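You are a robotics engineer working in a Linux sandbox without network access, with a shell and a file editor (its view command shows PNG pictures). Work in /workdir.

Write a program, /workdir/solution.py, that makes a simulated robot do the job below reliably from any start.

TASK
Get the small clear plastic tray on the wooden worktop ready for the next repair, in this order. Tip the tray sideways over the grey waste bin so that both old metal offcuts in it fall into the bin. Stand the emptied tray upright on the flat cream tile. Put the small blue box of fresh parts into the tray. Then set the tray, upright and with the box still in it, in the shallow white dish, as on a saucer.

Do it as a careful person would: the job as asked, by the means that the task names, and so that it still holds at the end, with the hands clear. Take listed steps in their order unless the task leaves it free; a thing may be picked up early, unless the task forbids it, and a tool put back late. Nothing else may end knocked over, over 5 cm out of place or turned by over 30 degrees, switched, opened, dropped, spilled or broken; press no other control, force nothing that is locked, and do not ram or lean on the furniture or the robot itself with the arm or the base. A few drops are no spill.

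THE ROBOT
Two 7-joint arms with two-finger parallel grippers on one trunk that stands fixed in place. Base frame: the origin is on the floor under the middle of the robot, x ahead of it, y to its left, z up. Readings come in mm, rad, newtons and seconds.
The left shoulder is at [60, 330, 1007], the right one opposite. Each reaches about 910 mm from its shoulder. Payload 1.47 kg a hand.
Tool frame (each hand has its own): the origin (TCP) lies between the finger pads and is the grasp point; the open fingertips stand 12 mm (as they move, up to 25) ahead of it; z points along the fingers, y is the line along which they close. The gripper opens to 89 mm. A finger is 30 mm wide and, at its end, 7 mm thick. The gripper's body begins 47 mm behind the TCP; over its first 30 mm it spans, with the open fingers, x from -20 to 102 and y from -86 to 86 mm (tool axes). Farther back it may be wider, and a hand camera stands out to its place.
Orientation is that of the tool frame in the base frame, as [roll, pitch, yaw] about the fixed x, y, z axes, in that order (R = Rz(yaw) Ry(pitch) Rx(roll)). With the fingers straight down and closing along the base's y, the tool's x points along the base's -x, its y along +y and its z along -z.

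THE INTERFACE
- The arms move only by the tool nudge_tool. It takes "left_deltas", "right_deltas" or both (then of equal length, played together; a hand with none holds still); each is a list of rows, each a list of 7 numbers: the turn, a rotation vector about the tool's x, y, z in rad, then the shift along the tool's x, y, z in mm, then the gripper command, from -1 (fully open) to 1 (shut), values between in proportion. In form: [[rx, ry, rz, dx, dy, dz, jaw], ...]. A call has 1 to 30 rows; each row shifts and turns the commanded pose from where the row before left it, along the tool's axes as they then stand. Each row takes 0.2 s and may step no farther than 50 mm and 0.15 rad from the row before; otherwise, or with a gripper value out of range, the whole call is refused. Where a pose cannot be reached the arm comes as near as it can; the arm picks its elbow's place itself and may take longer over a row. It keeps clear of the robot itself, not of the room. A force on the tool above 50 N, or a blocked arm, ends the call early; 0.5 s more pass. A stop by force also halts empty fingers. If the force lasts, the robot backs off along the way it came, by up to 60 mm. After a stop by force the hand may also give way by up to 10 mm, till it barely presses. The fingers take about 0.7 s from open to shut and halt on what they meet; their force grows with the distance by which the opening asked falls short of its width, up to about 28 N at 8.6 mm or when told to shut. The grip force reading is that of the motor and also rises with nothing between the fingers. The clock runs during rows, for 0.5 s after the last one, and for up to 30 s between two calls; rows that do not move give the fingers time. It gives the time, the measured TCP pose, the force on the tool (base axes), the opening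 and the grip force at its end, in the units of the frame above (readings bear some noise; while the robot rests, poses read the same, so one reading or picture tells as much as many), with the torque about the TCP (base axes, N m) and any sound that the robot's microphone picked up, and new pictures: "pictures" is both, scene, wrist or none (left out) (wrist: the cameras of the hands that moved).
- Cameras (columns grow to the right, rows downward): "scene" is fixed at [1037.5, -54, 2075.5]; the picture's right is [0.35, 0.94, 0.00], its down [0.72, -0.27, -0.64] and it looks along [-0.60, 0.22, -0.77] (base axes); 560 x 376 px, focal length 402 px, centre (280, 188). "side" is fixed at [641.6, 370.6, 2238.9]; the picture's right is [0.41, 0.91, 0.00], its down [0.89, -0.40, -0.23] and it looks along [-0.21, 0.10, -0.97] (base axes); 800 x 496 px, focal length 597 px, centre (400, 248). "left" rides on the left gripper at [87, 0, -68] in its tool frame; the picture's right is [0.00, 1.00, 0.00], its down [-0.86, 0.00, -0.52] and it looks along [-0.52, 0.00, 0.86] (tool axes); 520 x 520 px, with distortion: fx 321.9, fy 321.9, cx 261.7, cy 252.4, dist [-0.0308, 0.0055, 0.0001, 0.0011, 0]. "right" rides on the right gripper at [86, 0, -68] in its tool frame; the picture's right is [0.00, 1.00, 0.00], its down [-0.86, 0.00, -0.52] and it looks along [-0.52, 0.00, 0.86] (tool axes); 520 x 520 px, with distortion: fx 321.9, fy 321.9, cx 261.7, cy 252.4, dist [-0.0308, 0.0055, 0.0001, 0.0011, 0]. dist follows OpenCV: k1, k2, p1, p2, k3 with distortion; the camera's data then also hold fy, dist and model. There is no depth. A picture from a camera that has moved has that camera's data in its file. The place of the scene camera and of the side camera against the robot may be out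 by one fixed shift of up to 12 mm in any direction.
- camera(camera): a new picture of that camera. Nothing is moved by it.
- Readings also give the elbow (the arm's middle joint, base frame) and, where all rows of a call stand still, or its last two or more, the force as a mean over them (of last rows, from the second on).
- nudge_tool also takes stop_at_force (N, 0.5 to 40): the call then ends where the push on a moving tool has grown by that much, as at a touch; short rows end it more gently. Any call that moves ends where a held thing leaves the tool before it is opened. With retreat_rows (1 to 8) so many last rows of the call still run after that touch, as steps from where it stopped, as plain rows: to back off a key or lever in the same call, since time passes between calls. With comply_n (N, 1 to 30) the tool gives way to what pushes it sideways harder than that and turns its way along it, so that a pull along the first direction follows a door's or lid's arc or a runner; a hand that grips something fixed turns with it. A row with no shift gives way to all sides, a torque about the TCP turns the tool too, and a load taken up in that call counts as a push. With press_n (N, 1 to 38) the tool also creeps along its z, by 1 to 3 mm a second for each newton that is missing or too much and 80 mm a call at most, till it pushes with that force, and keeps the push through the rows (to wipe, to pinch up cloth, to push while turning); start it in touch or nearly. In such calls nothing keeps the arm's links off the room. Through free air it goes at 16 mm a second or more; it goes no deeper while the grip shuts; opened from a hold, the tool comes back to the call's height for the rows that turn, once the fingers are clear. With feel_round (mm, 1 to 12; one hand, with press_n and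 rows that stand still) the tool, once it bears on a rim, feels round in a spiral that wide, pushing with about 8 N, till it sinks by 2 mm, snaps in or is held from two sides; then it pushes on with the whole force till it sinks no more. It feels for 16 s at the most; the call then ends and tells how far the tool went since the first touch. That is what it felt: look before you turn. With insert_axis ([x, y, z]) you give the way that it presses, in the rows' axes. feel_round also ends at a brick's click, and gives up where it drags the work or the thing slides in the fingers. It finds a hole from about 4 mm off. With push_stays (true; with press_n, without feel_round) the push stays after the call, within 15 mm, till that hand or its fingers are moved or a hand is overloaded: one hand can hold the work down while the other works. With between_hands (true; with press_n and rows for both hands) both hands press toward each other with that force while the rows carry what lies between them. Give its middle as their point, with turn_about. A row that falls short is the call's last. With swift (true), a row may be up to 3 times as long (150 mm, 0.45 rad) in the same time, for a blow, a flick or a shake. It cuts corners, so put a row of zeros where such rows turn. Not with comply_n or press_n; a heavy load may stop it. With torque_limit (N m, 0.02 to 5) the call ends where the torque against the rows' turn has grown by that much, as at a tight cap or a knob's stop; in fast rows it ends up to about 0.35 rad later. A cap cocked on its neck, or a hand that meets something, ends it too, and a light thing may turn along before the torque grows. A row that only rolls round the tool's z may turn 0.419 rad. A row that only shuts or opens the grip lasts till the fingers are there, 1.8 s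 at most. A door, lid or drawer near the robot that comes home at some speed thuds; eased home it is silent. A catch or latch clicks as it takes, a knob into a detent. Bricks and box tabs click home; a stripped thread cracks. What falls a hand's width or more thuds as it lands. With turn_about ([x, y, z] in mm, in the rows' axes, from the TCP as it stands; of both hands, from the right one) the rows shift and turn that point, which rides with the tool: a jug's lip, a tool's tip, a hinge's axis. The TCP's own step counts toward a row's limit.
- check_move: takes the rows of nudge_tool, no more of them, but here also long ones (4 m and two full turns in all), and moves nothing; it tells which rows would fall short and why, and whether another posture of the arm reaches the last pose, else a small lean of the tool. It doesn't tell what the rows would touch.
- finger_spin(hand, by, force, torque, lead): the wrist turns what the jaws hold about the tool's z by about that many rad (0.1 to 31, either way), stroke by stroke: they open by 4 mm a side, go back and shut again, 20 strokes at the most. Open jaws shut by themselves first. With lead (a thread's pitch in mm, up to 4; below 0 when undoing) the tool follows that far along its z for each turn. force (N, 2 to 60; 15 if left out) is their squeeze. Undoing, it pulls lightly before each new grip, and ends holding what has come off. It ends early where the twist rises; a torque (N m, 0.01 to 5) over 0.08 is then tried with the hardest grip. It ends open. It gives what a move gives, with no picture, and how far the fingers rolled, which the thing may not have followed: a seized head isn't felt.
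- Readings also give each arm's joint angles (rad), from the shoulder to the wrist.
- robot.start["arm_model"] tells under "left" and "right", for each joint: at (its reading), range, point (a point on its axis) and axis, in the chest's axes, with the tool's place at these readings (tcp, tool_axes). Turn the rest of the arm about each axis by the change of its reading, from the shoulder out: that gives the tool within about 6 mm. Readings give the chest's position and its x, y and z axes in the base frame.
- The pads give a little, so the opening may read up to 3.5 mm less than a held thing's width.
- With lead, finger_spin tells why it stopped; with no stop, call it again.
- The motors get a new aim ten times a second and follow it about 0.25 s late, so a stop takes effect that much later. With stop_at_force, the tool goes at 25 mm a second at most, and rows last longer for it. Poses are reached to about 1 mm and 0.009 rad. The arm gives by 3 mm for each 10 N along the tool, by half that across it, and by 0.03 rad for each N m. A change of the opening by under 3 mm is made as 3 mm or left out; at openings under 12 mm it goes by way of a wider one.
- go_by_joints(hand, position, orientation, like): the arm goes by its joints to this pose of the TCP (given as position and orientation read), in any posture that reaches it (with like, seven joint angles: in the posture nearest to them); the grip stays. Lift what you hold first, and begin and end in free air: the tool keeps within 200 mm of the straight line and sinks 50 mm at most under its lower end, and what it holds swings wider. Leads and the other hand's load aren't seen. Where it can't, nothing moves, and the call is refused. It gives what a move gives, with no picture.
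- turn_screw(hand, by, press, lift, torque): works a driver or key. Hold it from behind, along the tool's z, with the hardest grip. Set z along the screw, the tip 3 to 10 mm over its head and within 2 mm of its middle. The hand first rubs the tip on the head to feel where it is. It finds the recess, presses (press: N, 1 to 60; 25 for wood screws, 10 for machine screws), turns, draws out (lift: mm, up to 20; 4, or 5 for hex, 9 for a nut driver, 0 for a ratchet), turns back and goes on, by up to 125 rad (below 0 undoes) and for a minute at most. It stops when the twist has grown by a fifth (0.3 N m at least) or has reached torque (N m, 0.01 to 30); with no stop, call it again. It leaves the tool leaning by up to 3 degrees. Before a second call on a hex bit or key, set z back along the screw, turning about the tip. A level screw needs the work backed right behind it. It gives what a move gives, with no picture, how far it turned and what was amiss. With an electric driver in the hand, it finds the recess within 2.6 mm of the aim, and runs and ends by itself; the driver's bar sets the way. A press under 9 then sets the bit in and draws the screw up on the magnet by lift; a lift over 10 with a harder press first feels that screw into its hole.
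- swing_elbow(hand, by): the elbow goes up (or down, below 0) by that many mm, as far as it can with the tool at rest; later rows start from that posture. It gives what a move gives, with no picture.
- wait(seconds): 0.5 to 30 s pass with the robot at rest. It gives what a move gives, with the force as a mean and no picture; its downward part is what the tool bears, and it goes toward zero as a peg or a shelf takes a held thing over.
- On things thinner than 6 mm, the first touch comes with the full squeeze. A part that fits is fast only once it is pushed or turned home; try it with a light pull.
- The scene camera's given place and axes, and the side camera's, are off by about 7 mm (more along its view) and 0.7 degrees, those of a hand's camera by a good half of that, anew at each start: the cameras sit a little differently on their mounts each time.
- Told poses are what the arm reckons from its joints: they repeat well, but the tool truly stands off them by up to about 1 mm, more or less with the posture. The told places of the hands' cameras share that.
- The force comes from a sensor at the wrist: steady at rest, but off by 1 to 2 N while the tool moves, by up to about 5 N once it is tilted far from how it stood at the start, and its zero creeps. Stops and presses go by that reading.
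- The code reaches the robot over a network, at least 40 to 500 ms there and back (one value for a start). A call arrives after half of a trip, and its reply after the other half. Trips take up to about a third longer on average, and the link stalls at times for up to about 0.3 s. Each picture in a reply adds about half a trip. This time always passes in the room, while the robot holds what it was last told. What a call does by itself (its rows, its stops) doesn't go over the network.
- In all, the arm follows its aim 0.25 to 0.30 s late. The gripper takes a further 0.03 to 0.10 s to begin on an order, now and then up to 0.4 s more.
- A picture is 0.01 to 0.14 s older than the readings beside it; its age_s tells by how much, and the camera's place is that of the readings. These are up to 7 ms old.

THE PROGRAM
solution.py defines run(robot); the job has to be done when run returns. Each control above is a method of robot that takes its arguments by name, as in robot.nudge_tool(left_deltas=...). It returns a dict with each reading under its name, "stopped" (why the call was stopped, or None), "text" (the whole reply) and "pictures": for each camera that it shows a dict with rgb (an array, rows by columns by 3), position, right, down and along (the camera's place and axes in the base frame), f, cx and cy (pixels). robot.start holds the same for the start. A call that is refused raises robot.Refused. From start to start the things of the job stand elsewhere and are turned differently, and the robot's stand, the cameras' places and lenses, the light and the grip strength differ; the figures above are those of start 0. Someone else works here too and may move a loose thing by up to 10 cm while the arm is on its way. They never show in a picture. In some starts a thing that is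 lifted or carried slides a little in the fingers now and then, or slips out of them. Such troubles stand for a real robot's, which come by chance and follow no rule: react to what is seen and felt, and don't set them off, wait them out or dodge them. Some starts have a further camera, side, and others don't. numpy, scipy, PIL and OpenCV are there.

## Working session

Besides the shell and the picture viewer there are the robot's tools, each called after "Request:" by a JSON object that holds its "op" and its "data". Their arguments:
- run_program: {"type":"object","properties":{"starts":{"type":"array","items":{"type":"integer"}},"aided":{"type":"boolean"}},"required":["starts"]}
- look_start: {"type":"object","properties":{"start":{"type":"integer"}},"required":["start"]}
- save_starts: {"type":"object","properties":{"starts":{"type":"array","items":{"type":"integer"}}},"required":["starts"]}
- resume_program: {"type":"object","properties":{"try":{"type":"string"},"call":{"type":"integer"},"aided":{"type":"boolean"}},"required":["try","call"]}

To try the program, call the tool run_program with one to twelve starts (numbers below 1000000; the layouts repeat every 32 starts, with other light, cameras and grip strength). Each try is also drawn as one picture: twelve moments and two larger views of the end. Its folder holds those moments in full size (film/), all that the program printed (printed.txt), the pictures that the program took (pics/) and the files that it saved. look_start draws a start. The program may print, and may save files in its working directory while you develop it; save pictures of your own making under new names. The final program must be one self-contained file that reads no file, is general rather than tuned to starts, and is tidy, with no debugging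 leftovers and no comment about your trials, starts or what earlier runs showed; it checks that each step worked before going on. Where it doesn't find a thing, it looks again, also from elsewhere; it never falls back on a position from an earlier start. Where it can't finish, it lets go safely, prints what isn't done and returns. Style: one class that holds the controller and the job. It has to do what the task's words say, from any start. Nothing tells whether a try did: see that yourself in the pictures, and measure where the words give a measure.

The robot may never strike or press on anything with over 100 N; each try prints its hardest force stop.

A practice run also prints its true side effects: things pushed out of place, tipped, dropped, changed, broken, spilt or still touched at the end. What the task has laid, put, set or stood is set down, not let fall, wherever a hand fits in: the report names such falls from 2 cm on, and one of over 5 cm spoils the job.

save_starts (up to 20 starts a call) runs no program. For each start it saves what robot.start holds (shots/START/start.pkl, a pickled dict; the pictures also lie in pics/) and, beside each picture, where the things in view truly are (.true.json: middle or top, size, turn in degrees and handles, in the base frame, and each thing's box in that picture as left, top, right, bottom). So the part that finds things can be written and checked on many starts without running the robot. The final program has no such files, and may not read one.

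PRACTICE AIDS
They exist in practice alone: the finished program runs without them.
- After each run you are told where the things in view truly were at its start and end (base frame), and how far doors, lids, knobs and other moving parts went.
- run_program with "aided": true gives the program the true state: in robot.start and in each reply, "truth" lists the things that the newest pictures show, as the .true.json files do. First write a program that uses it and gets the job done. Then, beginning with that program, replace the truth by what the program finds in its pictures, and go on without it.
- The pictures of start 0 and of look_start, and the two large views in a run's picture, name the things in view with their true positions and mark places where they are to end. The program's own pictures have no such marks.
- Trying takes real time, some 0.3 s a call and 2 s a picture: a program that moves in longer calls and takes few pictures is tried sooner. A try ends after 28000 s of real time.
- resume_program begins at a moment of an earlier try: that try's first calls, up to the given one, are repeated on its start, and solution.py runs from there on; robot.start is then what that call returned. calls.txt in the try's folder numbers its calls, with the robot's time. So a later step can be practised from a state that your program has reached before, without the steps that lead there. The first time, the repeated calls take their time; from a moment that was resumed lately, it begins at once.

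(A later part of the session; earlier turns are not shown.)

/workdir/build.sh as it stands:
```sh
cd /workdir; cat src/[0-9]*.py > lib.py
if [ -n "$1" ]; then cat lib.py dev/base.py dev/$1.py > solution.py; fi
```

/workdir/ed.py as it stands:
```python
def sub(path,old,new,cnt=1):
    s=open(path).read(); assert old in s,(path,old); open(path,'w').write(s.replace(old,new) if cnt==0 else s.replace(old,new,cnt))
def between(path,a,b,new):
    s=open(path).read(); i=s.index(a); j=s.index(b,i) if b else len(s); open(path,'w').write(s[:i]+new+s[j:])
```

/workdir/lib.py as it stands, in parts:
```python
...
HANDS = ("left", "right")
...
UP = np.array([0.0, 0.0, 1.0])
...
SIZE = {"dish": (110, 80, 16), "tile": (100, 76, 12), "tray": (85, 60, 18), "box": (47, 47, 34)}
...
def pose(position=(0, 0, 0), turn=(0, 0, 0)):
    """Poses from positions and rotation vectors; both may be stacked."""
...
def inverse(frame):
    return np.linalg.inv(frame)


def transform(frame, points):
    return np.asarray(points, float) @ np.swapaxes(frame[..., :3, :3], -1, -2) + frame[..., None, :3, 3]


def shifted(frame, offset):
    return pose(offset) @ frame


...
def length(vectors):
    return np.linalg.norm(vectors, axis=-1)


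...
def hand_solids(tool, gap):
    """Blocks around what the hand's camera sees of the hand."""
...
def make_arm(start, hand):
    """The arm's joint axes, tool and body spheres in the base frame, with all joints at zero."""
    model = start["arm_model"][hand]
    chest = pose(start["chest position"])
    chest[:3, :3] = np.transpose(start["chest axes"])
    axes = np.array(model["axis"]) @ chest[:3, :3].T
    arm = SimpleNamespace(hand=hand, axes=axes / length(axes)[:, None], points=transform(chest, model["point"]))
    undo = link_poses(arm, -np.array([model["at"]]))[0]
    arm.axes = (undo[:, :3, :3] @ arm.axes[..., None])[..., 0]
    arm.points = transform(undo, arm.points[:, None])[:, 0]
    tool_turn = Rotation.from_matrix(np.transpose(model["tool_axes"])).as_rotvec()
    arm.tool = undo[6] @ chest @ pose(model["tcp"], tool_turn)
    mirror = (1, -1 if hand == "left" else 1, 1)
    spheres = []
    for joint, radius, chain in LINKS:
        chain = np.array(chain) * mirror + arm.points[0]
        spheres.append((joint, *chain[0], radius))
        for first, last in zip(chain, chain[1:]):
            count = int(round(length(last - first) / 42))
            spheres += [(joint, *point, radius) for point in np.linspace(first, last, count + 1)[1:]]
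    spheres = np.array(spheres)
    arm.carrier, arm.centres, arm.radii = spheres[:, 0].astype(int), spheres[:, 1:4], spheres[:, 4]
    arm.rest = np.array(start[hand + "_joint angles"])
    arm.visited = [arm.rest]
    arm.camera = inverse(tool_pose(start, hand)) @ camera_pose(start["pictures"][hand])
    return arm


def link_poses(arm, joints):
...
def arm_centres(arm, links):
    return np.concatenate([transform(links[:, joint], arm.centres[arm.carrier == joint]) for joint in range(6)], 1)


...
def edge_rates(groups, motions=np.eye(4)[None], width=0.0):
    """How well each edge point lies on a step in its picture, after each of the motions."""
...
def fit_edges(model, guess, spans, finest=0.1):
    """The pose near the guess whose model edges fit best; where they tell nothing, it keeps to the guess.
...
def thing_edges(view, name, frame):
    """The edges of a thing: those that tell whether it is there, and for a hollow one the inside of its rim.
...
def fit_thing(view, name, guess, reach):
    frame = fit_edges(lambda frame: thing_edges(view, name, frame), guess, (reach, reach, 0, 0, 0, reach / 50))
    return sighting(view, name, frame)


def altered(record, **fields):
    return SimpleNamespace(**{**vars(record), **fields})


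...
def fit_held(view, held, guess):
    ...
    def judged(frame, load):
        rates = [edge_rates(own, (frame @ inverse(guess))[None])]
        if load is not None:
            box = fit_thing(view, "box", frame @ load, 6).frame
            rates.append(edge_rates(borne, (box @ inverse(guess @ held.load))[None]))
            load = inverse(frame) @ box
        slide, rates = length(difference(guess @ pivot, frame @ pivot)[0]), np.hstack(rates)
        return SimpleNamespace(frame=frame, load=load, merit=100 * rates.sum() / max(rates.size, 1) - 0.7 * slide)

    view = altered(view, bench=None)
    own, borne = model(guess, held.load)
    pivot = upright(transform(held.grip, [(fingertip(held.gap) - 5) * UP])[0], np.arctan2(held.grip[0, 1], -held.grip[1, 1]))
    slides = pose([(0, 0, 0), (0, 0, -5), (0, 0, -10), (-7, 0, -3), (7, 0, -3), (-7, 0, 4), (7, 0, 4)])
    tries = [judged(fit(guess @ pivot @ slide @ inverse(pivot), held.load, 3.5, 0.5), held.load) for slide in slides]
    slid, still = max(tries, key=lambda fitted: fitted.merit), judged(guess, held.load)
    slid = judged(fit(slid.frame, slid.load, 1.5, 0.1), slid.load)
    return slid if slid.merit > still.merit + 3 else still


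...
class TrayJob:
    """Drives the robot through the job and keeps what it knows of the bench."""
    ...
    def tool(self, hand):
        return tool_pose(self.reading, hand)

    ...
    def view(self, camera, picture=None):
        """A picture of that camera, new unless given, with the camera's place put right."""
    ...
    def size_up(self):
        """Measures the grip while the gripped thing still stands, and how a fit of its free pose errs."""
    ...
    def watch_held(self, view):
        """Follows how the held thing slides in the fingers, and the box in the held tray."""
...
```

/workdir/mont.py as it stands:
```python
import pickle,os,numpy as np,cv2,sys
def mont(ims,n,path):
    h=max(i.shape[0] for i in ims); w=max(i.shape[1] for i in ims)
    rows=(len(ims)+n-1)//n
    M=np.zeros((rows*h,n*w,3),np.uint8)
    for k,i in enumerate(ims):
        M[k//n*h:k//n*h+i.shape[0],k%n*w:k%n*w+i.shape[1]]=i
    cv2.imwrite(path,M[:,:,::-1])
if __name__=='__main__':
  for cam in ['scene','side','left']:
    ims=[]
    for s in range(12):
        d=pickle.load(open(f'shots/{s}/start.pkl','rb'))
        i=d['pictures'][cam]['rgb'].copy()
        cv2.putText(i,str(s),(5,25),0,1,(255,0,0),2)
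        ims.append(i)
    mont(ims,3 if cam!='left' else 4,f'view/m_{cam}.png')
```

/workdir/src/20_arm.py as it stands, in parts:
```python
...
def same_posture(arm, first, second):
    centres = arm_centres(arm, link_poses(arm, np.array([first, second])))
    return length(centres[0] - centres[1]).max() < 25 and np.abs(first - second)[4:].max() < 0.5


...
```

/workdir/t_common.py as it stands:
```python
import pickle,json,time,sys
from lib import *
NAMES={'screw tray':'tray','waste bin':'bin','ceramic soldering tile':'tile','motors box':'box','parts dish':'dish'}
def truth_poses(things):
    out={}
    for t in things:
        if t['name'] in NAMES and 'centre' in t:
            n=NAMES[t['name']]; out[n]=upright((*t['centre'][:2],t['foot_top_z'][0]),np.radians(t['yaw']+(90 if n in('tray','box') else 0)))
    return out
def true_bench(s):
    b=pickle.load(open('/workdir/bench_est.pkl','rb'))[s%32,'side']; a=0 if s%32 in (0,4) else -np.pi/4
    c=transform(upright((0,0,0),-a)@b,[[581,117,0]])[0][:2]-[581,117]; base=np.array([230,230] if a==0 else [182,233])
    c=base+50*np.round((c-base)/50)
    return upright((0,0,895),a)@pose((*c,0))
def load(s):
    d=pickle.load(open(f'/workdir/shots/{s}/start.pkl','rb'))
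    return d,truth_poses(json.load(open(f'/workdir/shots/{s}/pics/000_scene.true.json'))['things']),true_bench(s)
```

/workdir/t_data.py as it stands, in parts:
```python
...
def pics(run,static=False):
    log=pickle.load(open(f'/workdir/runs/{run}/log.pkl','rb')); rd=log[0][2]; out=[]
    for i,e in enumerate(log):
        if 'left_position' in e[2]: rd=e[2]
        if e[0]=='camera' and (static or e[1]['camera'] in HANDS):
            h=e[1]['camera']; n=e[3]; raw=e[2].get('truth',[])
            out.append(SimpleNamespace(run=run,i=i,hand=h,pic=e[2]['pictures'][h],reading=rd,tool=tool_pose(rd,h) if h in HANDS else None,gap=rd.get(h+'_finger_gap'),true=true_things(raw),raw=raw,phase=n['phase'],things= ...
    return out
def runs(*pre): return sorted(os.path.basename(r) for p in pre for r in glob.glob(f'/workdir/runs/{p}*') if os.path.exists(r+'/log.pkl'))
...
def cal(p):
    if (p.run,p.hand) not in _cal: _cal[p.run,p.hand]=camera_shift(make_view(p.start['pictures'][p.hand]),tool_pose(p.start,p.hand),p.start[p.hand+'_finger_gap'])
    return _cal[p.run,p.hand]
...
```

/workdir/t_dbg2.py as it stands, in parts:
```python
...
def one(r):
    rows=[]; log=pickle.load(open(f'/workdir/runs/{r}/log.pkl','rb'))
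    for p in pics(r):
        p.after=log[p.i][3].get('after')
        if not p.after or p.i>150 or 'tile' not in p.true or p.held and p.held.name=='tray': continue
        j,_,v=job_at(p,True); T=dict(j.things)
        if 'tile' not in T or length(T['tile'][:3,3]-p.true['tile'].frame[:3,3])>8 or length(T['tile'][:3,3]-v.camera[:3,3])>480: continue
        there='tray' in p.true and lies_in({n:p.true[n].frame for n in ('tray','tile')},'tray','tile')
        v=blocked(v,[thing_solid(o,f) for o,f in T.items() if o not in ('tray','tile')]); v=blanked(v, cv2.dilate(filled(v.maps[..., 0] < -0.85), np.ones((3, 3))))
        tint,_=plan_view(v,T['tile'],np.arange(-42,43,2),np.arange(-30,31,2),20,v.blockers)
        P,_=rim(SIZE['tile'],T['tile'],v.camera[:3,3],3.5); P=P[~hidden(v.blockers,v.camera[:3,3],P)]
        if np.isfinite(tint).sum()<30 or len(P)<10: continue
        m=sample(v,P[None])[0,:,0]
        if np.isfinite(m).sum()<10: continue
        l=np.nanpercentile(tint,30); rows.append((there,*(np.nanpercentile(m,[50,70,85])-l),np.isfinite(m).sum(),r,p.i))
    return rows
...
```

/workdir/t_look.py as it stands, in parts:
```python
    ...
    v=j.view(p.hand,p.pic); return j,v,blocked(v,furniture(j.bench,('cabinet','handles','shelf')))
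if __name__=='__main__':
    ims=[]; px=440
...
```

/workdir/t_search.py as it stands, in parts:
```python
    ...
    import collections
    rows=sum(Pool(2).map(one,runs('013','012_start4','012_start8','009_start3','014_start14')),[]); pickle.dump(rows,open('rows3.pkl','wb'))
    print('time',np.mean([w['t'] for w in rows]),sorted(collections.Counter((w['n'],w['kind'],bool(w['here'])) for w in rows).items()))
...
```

View /workdir/view/m.png

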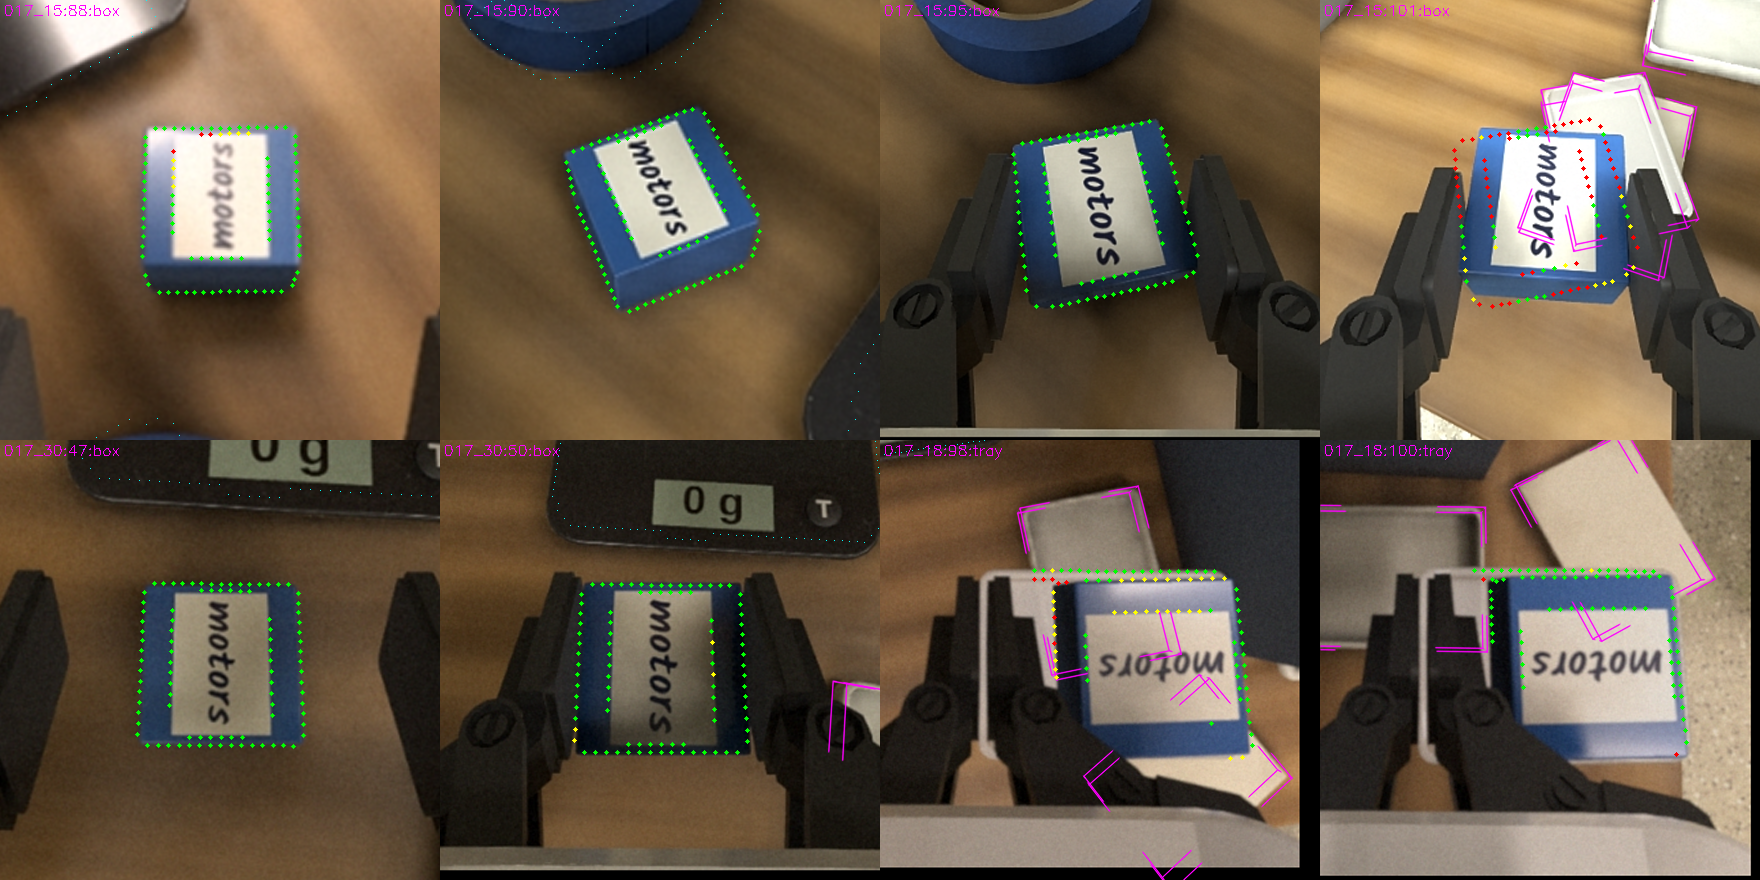

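```bash
cd /workdir && export OMP_NUM_THREADS=1 OPENBLAS_NUM_THREADS=1 && python - <<'E'
from t_data import *
rows=[]
for r in runs('015','016','017'):
    log=pickle.load(open(f'runs/{r}/log.pkl','rb')); arms={h:make_arm(log[0][2],h) for h in HANDS}
    for i,e in enumerate(log):
        if e[0]=='go_by_joints':
            h=e[1]['hand']; q=np.array([e[1]['like'],e[2][h+'_joint angles']]); c=arm_centres(arms[h],link_poses(arms[h],q))
            d=length(c[0]-c[1]).max(); rows.append(d)
            if d>25 and log[i+1][0]!='go_by_joints': print(r,i,round(d),q[0].round(2),(q[1]-q[0]).round(2))
print(np.percentile(rows,[50,90,97,99,100]),len(rows))
E
cat > t_held2.py <<'E'
# replays size_up + watch_held on logged holds; error = drift of the believed centre against the true one
from t_look import *
from multiprocessing import Pool
import lib,os
def holds(r):
    log=pickle.load(open(f'/workdir/runs/{r}/log.pkl','rb')); out=[]; cur=None
    for p in pics(r):
        if p.held and p.phase=='pick_up': cur=[p]; out.append(cur)
        elif p.held and cur and p.held.name in p.true: cur.append(p)
        elif not p.held: cur=None
    return [h for h in out if len(h)>1 and h[0].held.name in h[0].true]
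def one(r):
    rows=[]
    if r=='015_start21': return rows
    for H in holds(r):
        p=H[0]; j=TrayJob(SimpleNamespace(start=p.start)); j.bench=p.bench; j.camera_shifts[p.hand]=cal(p); j.things=dict(p.things); j.held=SimpleNamespace(**vars(p.held)); n=j.held.name
        def at(p): j.reading=p.reading; j.call=lambda *a,**k:{'pictures':{p.hand:p.pic}}
        def err(p): return transform(inverse(p.tool),[(p.tool@inverse(j.held.grip)@pose((0,0,SIZE[n][2]/2)))[:3,3],p.true[n].centre])
        at(p); j.size_up(); e0=err(p); R0=p.tool[:3,:3]; last=p
        for p in H[1:]:
            if p.gap<j.held.gap/3: break
            at(p); j.held.tipped=p.phase=='pour' and p.emptied and not last.emptied or p.phase=='pour' and last.phase=='pour'; t=time.process_time(); j.watch_held(j.view(p.hand)); t=time.process_time()-t; e=err(p); last=p
            d=R0@((e[0]-e[1])-(e0[0]-e0[1])); s=length(e[1]-e0[1])
            rows.append((n[0]+('+' if j.held.load is not None else '')+('p' if j.held.width<6 else ''),s>3.2,length(d[:2]),d[2],t,r,p.i))
    return rows
def report(rows,show=True):
    for k in sorted({w[:2] for w in rows}):
        a=np.array([w[2:5] for w in rows if w[:2]==k]); e=np.hypot(a[:,0],a[:,1])
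        print(k[0],'slid' if k[1] else 'still',len(a),'xy',np.percentile(a[:,0],[50,90,100]).round(1),'z',np.percentile(a[:,1],[0,5,50,95,100]).round(1),'>3.5:',(e>3.5).sum(),f't{a[:,2].mean():.2f}')
    if show: print(*sorted({w[5][1:].replace('start','')+w[0] for w in rows if np.hypot(w[2],w[3])>3.5}))
if __name__=='__main__':
    rows=sum(Pool(2).map(one,runs('015','016','017')),[]); pickle.dump(rows,open('rows3.pkl','wb')); report(rows)
E
time python t_held2.py
```

```text
017_start30 73 27 [ 0.31  0.03 -0.1   2.02 -0.67  0.58  1.04] [-0.36  0.    0.36 -0.   -0.02  0.01  0.01]
017_start30 80 26 [ 0.31  0.03 -0.1   2.02 -0.67  0.58  1.03] [-0.35 -0.    0.35  0.   -0.02 -0.    0.01]
017_start34 40 25 [ 0.53  0.04 -0.35  2.13  1.15  0.3  -1.36] [-0.34 -0.    0.34  0.   -0.02 -0.01  0.02]
[ 2.49  8.36 14.36 25.74 29.55] 852
b still 99 xy [0.6 1.7 3.1] z [-6.4 -4.3 -0.5  0.9  5.9] >3.5: 10 t0.11
b slid 23 xy [2.2 2.8 3.1] z [-1.9 -1.   0.5  1.4  2.8] >3.5: 0 t0.11
dp still 16 xy [0.4 0.7 0.9] z [-0.6 -0.5  0.5  1.3  1.5] >3.5: 0 t0.12
t still 82 xy [0.8 1.7 3.1] z [-3.7 -2.8 -0.8  0.5  1.2] >3.5: 2 t0.15
t slid 23 xy [0.8 1.3 1.6] z [-2.8 -2.7 -1.2 -0.4 -0.3] >3.5: 0 t0.15
t+ still 36 xy [0.8 1.4 2. ] z [-2.  -1.5 -0.2  0.7  0.9] >3.5: 0 t0.44
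t+p still 69 xy [1.5 8.  8.5] z [-5.4 -2.5 -1.1  0.6  1.3] >3.5: 28 t0.36
t+p slid 3 xy [1.8 1.8 1.8] z [-0.9 -0.8 -0.5 -0.4 -0.4] >3.5: 0 t0.37
tp still 48 xy [0.7 1.5 3.7] z [-0.9 -0.7  0.2  1.6  2.1] >3.5: 1 t0.10
tp slid 24 xy [1.2 2.2 2.9] z [-1.2 -1.1 -0.2  1.5  1.6] >3.5: 0 t0.10
15_27t+p 15_28b 15_29tp 16_21t+p 17_14t+p 17_18t 17_18t+p 17_30b 17_34t 17_4b 17_7b
real	0m52.036s
user	1m41.630s
sys	0m0.563s
```

```bash
cd /workdir && export OMP_NUM_THREADS=1 OPENBLAS_NUM_THREADS=1 && sed -i 's/< 25 and np.abs(first - second)/< 35 and np.abs(first - second)/' src/20_arm.py && sh build.sh real && cat > t_held3.py <<'E'
from t_held2 import *
import inspect
src=inspect.getsource(lib.fit_held); S=inspect.getsource(TrayJob.size_up)
def variant(name):
    s=src
    if 'U' in name: s=s.replace("return slid if slid.merit > still.merit + 3 else still","return slid if not hasattr(held,'sized') or slid.merit > still.merit + 3 else still")
    if 'P' in name: s=s.replace("0.7 * slide)","0.7 * slide * hasattr(held,'sized'))")
    if 'G' in name: s=s.replace("- 0.7 * slide","- 1.5*max(((inverse(guess)@frame@pivot)-pivot)[2,3],0)*(not getattr(held,'tipped',1)) - 0.7 * slide")
    if 'K' in name: s=s.replace("0.7 * slide","1.5 * slide")
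    if 'W' in name: s=s.replace("(frame @ inverse(guess))[None])","(frame @ inverse(guess))[None], 1.0)").replace("(box @ inverse(guess @ held.load))[None])","(box @ inverse(guess @ held.load))[None], 1.0)")
    exec(s,lib.__dict__)
    if not hasattr(TrayJob,'su'): TrayJob.su=TrayJob.size_up
    def su(self): TrayJob.su(self); self.held.sized=True
    TrayJob.size_up=su
if __name__=='__main__':
    for v in sys.argv[1:]:
        variant(v); print('==',v)
        rows=sum(Pool(2).map(one,[r for r in runs('015','016','017') if r!='015_start27']),[]); report([w for w in rows if w[0] not in('dp',)])
E
python t_held3.py U UP UPG UPGW
```

```text
== U
b still 96 xy [0.6 1.6 3.1] z [-4.6 -3.2 -0.5  1.4  5.8] >3.5: 6 t0.11
b slid 23 xy [2.2 2.8 3.1] z [-1.9 -1.   0.5  1.4  2.8] >3.5: 0 t0.11
t still 77 xy [0.8 1.7 3.1] z [-3.6 -2.6 -0.6  0.3  0.5] >3.5: 1 t0.14
t slid 19 xy [0.7 1.2 1.6] z [-2.8 -2.2 -1.2 -0.1 -0. ] >3.5: 0 t0.14
t+ still 36 xy [0.7 1.4 2. ] z [-2.  -1.5 -0.1  0.7  0.9] >3.5: 0 t0.43
t+p still 45 xy [1.1 4.6 8.1] z [-6.3 -2.9 -0.7  0.7  1.3] >3.5: 7 t0.36
t+p slid 3 xy [1.8 1.8 1.8] z [-0.9 -0.8 -0.5 -0.4 -0.4] >3.5: 0 t0.34
tp still 48 xy [0.7 1.5 3.7] z [-0.9 -0.8  0.1  1.4  1.9] >3.5: 1 t0.09
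tp slid 24 xy [1.1 2.1 2.9] z [-1.3 -1.1 -0.4  1.6  1.8] >3.5: 0 t0.10
15_29tp 16_21t+p 17_14t+p 17_18t+p 17_30b 17_34t 17_4b 17_7b
== UP
b still 96 xy [0.6 1.5 3.1] z [-4.6 -3.2 -0.3  1.4  5.8] >3.5: 6 t0.13
b slid 23 xy [2.3 2.9 3.4] z [-1.9 -1.   1.9  2.4  2.5] >3.5: 2 t0.15
t still 77 xy [0.8 1.7 3.1] z [-3.6 -2.3 -0.6  0.3  0.5] >3.5: 1 t0.17
t slid 19 xy [0.7 1.2 1.6] z [-2.8 -2.2 -1.2 -0.1 -0. ] >3.5: 0 t0.19
t+ still 36 xy [0.7 1.4 2. ] z [-2.  -1.5 -0.1  0.7  0.9] >3.5: 0 t0.53
t+p still 45 xy [1.2 5.  8.1] z [-6.3 -2.9 -0.6  1.3  3.5] >3.5: 12 t0.43
t+p slid 3 xy [1.8 1.8 1.8] z [-0.9 -0.8 -0.5 -0.4 -0.4] >3.5: 0 t0.39
tp still 48 xy [0.7 1.5 3.7] z [-0.9 -0.8  0.1  1.4  1.9] >3.5: 1 t0.11
tp slid 24 xy [1.1 2.2 2.9] z [-1.3 -1.1 -0.4  1.6  1.8] >3.5: 0 t0.11
15_15t+p 15_29tp 16_12t+p 16_21t+p 17_14t+p 17_15b 17_18t+p 17_30b 17_34t 17_4b 17_7b
== UPG
b still 96 xy [0.6 1.6 3.1] z [-4.6 -3.2 -0.3  0.8  5.8] >3.5: 6 t0.15
b slid 23 xy [2.9 3.6 4. ] z [-3.  -2.9 -2.2 -0.2  0.2] >3.5: 14 t0.16
t still 77 xy [0.8 1.6 3.1] z [-3.6 -2.3 -0.6  0.4  0.5] >3.5: 1 t0.20
t slid 19 xy [0.7 1.2 1.6] z [-2.8 -2.2 -1.2 -0.1 -0. ] >3.5: 0 t0.20
t+ still 36 xy [0.7 1.4 2. ] z [-2.  -1.5 -0.2  0.7  0.9] >3.5: 0 t0.59
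t+p still 45 xy [1.4 5.4 8.6] z [-5.9 -2.9 -0.6  0.7  1.3] >3.5: 13 t0.50
t+p slid 3 xy [1.8 1.8 1.8] z [-0.9 -0.8 -0.5 -0.4 -0.4] >3.5: 0 t0.36
tp still 48 xy [0.7 1.5 3.7] z [-0.9 -0.8  0.1  1.4  1.8] >3.5: 1 t0.13
tp slid 24 xy [1.1 2.2 2.9] z [-1.3 -1.1 -0.5  1.6  1.8] >3.5: 0 t0.13
15_15t+p 15_29tp 16_12t+p 16_21t+p 17_14t+p 17_15b 17_18t+p 17_30b 17_34t 17_4b 17_7b
== UPGW
b still 96 xy [0.7 1.4 3.1] z [-3.3 -1.5 -0.1  0.9  5.8] >3.5: 2 t0.15
b slid 23 xy [2.5 2.9 3.4] z [-1.8 -0.9  1.5  2.   2.3] >3.5: 2 t0.15
t still 77 xy [0.8 1.9 3.7] z [-3.2 -2.6 -0.5  0.5  1.5] >3.5: 1 t0.20
t slid 19 xy [0.7 1.2 1.6] z [-2.5 -2.1 -0.8 -0.2 -0.1] >3.5: 0 t0.20
t+ still 36 xy [0.7 1.3 1.6] z [-2.9 -2.2 -0.2  0.8  1.2] >3.5: 0 t0.60
t+p still 45 xy [1.1 5.4 6.4] z [-4.7 -3.6 -0.4  0.6  0.9] >3.5: 17 t0.50
t+p slid 3 xy [1.8 1.8 1.8] z [-0.9 -0.8 -0.5 -0.4 -0.4] >3.5: 0 t0.50
tp still 48 xy [0.7 1.4 1.9] z [-1.1 -0.8  0.2  1.6  2. ] >3.5: 0 t0.13
tp slid 24 xy [1.3 2.2 2.7] z [-1.7 -1.6 -0.6  1.7  2. ] >3.5: 0 t0.13
16_0t 16_12t+p 16_21t+p 16_27t+p 16_2t+p 17_15b 17_18t+p 17_34t+p 17_4b 17_7b
```

```bash
cd /workdir && export OMP_NUM_THREADS=1 OPENBLAS_NUM_THREADS=1 && python - <<'E'
from ed import *
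sub('t_held3.py',"    exec(s,lib.__dict__)","""    if 'R' in name: s=s.replace("def judged(frame, load):","def judged(frame, load, refit=False):").replace('box = fit_thing(view, "box", frame @ load, 6).frame','box = fit_thing(view, "box", frame @ load, 6).frame if refit else frame @ load').replace("judged(guess, held.load)","judged(guess, held.load, True)")
    exec(s,lib.__dict__)""")
E
python t_held3.py RW RUW
```

```text
== RW
b still 96 xy [0.7 1.8 3.1] z [-6.4 -5.1 -0.6  0.6  5.9] >3.5: 15 t0.15
b slid 23 xy [2.9 3.5 3.9] z [-2.7 -2.7 -1.9 -1.5 -1.4] >3.5: 12 t0.16
t still 77 xy [0.8 1.7 3.5] z [-3.6 -2.8 -0.9  0.5  1.8] >3.5: 6 t0.20
t slid 19 xy [0.8 1.2 1.6] z [-2.9 -2.7 -1.3 -0.3 -0. ] >3.5: 0 t0.20
t+ still 36 xy [0.7 1.6 2. ] z [-3.2 -3.  -0.3  0.7  0.9] >3.5: 0 t0.32
t+p still 45 xy [0.9 1.6 2. ] z [-5.1 -4.  -0.3  0.7  1.1] >3.5: 4 t0.25
t+p slid 3 xy [1.8 1.8 1.8] z [-2.5 -2.4 -2.1 -2.  -2. ] >3.5: 0 t0.26
tp still 48 xy [0.6 1.3 1.9] z [-1.2 -0.9  0.2  1.5  2. ] >3.5: 0 t0.13
tp slid 24 xy [1.2 2.1 2.7] z [-1.7 -1.5 -0.4  1.4  1.6] >3.5: 0 t0.13
15_22b 15_24t 15_26t 15_28b 16_0t 16_21b 16_21t+p 17_15b 17_18t 17_30b 17_34t+p 17_4b 17_7b
== RUW
b still 96 xy [0.7 1.4 3.1] z [-4.5 -1.7 -0.1  0.9  5.8] >3.5: 3 t0.15
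b slid 23 xy [2.7 3.2 3.7] z [-2.7 -1.7  0.   0.8  1. ] >3.5: 4 t0.15
t still 77 xy [0.8 1.9 3.7] z [-3.5 -2.7 -0.4  0.5  1.5] >3.5: 3 t0.21
t slid 19 xy [0.7 1.2 1.6] z [-2.5 -2.2 -1.1 -0.1  0.2] >3.5: 0 t0.20
t+ still 36 xy [0.7 1.4 1.7] z [-1.3 -0.9 -0.1  0.7  0.9] >3.5: 0 t0.33
t+p still 45 xy [0.9 1.6 2. ] z [-5.2 -4.1 -0.3  0.8  1.1] >3.5: 4 t0.26
t+p slid 3 xy [1.8 1.8 1.8] z [-2.1 -2.1 -1.7 -1.7 -1.7] >3.5: 0 t0.25
tp still 48 xy [0.7 1.4 1.9] z [-1.1 -0.8  0.2  1.6  2. ] >3.5: 0 t0.13
tp slid 24 xy [1.3 2.2 2.7] z [-1.7 -1.6 -0.6  1.7  2. ] >3.5: 0 t0.14
15_24t 16_0t 16_21b 16_21t+p 17_15b 17_34t+p 17_4b 17_7b
```

```bash
cd /workdir && export OMP_NUM_THREADS=1 OPENBLAS_NUM_THREADS=1 && python t_look.py 017_7:74:box:50 017_7:76:box:50 017_7:78:box:50 017_7:80:box:50 016_21:159:tray 016_21:162:tray 016_21:164:tray 016_21:168:tray
```

```text
(no output)
```

View /workdir/view/m.png

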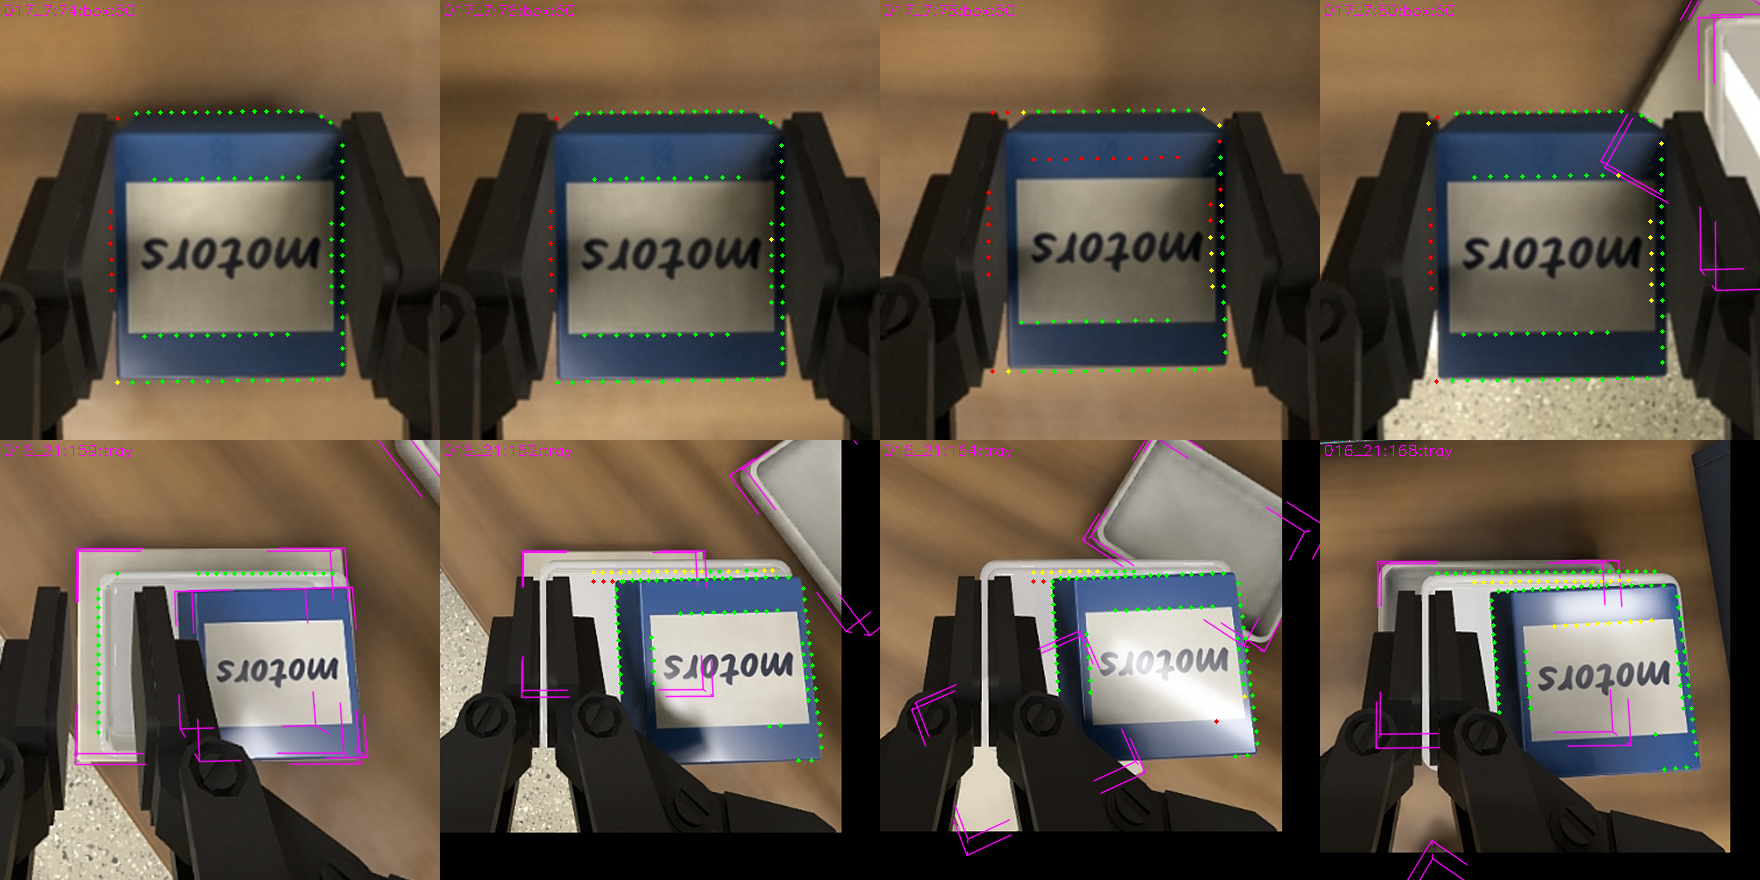

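```bash
cd /workdir && export OMP_NUM_THREADS=1 OPENBLAS_NUM_THREADS=1 && cat > t_dbg2.py <<'E'
from t_held2 import *
def one(r):
    out=[]
    for H in holds(r):
        p=H[0]; n=p.held.name
        if p.held.load is not None or n=='dish': continue
        j=TrayJob(SimpleNamespace(start=p.start)); j.bench=p.bench; j.camera_shifts[p.hand]=cal(p); j.things=dict(p.things); j.held=SimpleNamespace(**vars(p.held)); j.reading=p.reading
        v=altered(j.view(p.hand,p.pic),bench=None); v.blockers=hand_solids(p.tool,p.gap+(14 if p.gap>9 else 0)); F=p.true[n].frame; best=None
        for dz in (-7,-3.5,0,3.5):
            f=fit_edges(lambda f:thing_edges(v,n,f),shifted(F,dz*UP),(5,5,3,0,0,.05),.2); s=edge_rates(thing_edges(v,n,f)).mean()
            if best is None or s>best[0]: best=(s,f)
        out.append(f"{n[0]}{best[1][2,3]-F[2,3]:+.0f}")
    return r[1:].replace('start','')+':'+','.join(out)
if __name__=='__main__': print(*Pool(2).map(one,runs('015','016','017')))
E
python t_dbg2.py
```

```text
15_15:t-0,b-4,b-4 15_20:t-2,b-4 15_21:t+0,t-7 15_22:t-1,b-3 15_23:t-0,b-4 15_24:t-2,b-7 15_26:t-1,b-4 15_27:t-1,b-4,t+0 15_28:t-1,b-3 15_29:t-0,b-6 16_0:t-1,b-4 16_1:t+2,b-4 16_12:t+1,b-3 16_18:t-2,b-4 16_2:t-0,b-4 16_21:t-0,b-4 16_27:t-1,b-4 16_6:t-1,b-4 17_14:t-1,b-6 17_15:t-0,b-3,b-3,b-4 17_18:t-1,b-4,b-4 17_30:t-1,b-6 17_34:t+0,t-0,b-4 17_4:t+0,t-1,b-4 17_44:t-0,b-4 17_7:t-1,b-5/workdir/t_dbg2.py:10: RuntimeWarning: Mean of empty slice.
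  f=fit_edges(lambda f:thing_edges(v,n,f),shifted(F,dz*UP),(5,5,3,0,0,.05),.2); s=edge_rates(thing_edges(v,n,f)).mean()
numpy/_core/_methods.py:144: RuntimeWarning: invalid value encountered in scalar divide
  ret = ret.dtype.type(ret / rcount)
```

```bash
cd /workdir && ls && wc -l src/*.py dev/*.py
```

```text
bench_est.pkl
build.sh
cam_true.pkl
d.sh
dev
devbase.py
dump.py
ed.py
empty.pkl
exp1.py
exp2.py
exp3.py
fing_D.npy
kin.py
lib.py
mont.py
pics
rows.pkl
rows2.pkl
rows3.pkl
rows4.pkl
runs
shots
solution.py
src
start0
t_bench.py
t_calls.py
t_common.py
t_data.py
t_dbg.py
t_dbg2.py
t_dbg3.py
t_empty.py
t_empty2.py
t_fing.py
t_fit.py
t_held.py
t_held2.py
t_held3.py
t_hold.py
t_host.py
t_lab.py
t_look.py
t_m.py
t_plan.py
t_prof.py
t_pv.py
t_replay.py
t_rot.py
t_search.py
t_slides.py
t_tile.py
t_tint.py
view
vis.py
   179 src/10_head.py
   513 src/20_arm.py
   213 src/30_see.py
   248 src/32_find.py
    79 src/40_steps.py
   232 src/50_job.py
   172 src/55_look.py
   194 src/60_run.py
    34 dev/aid.py
    71 dev/base.py
    34 dev/e1.py
    36 dev/e2.py
    25 dev/real.py
  2030 total
```

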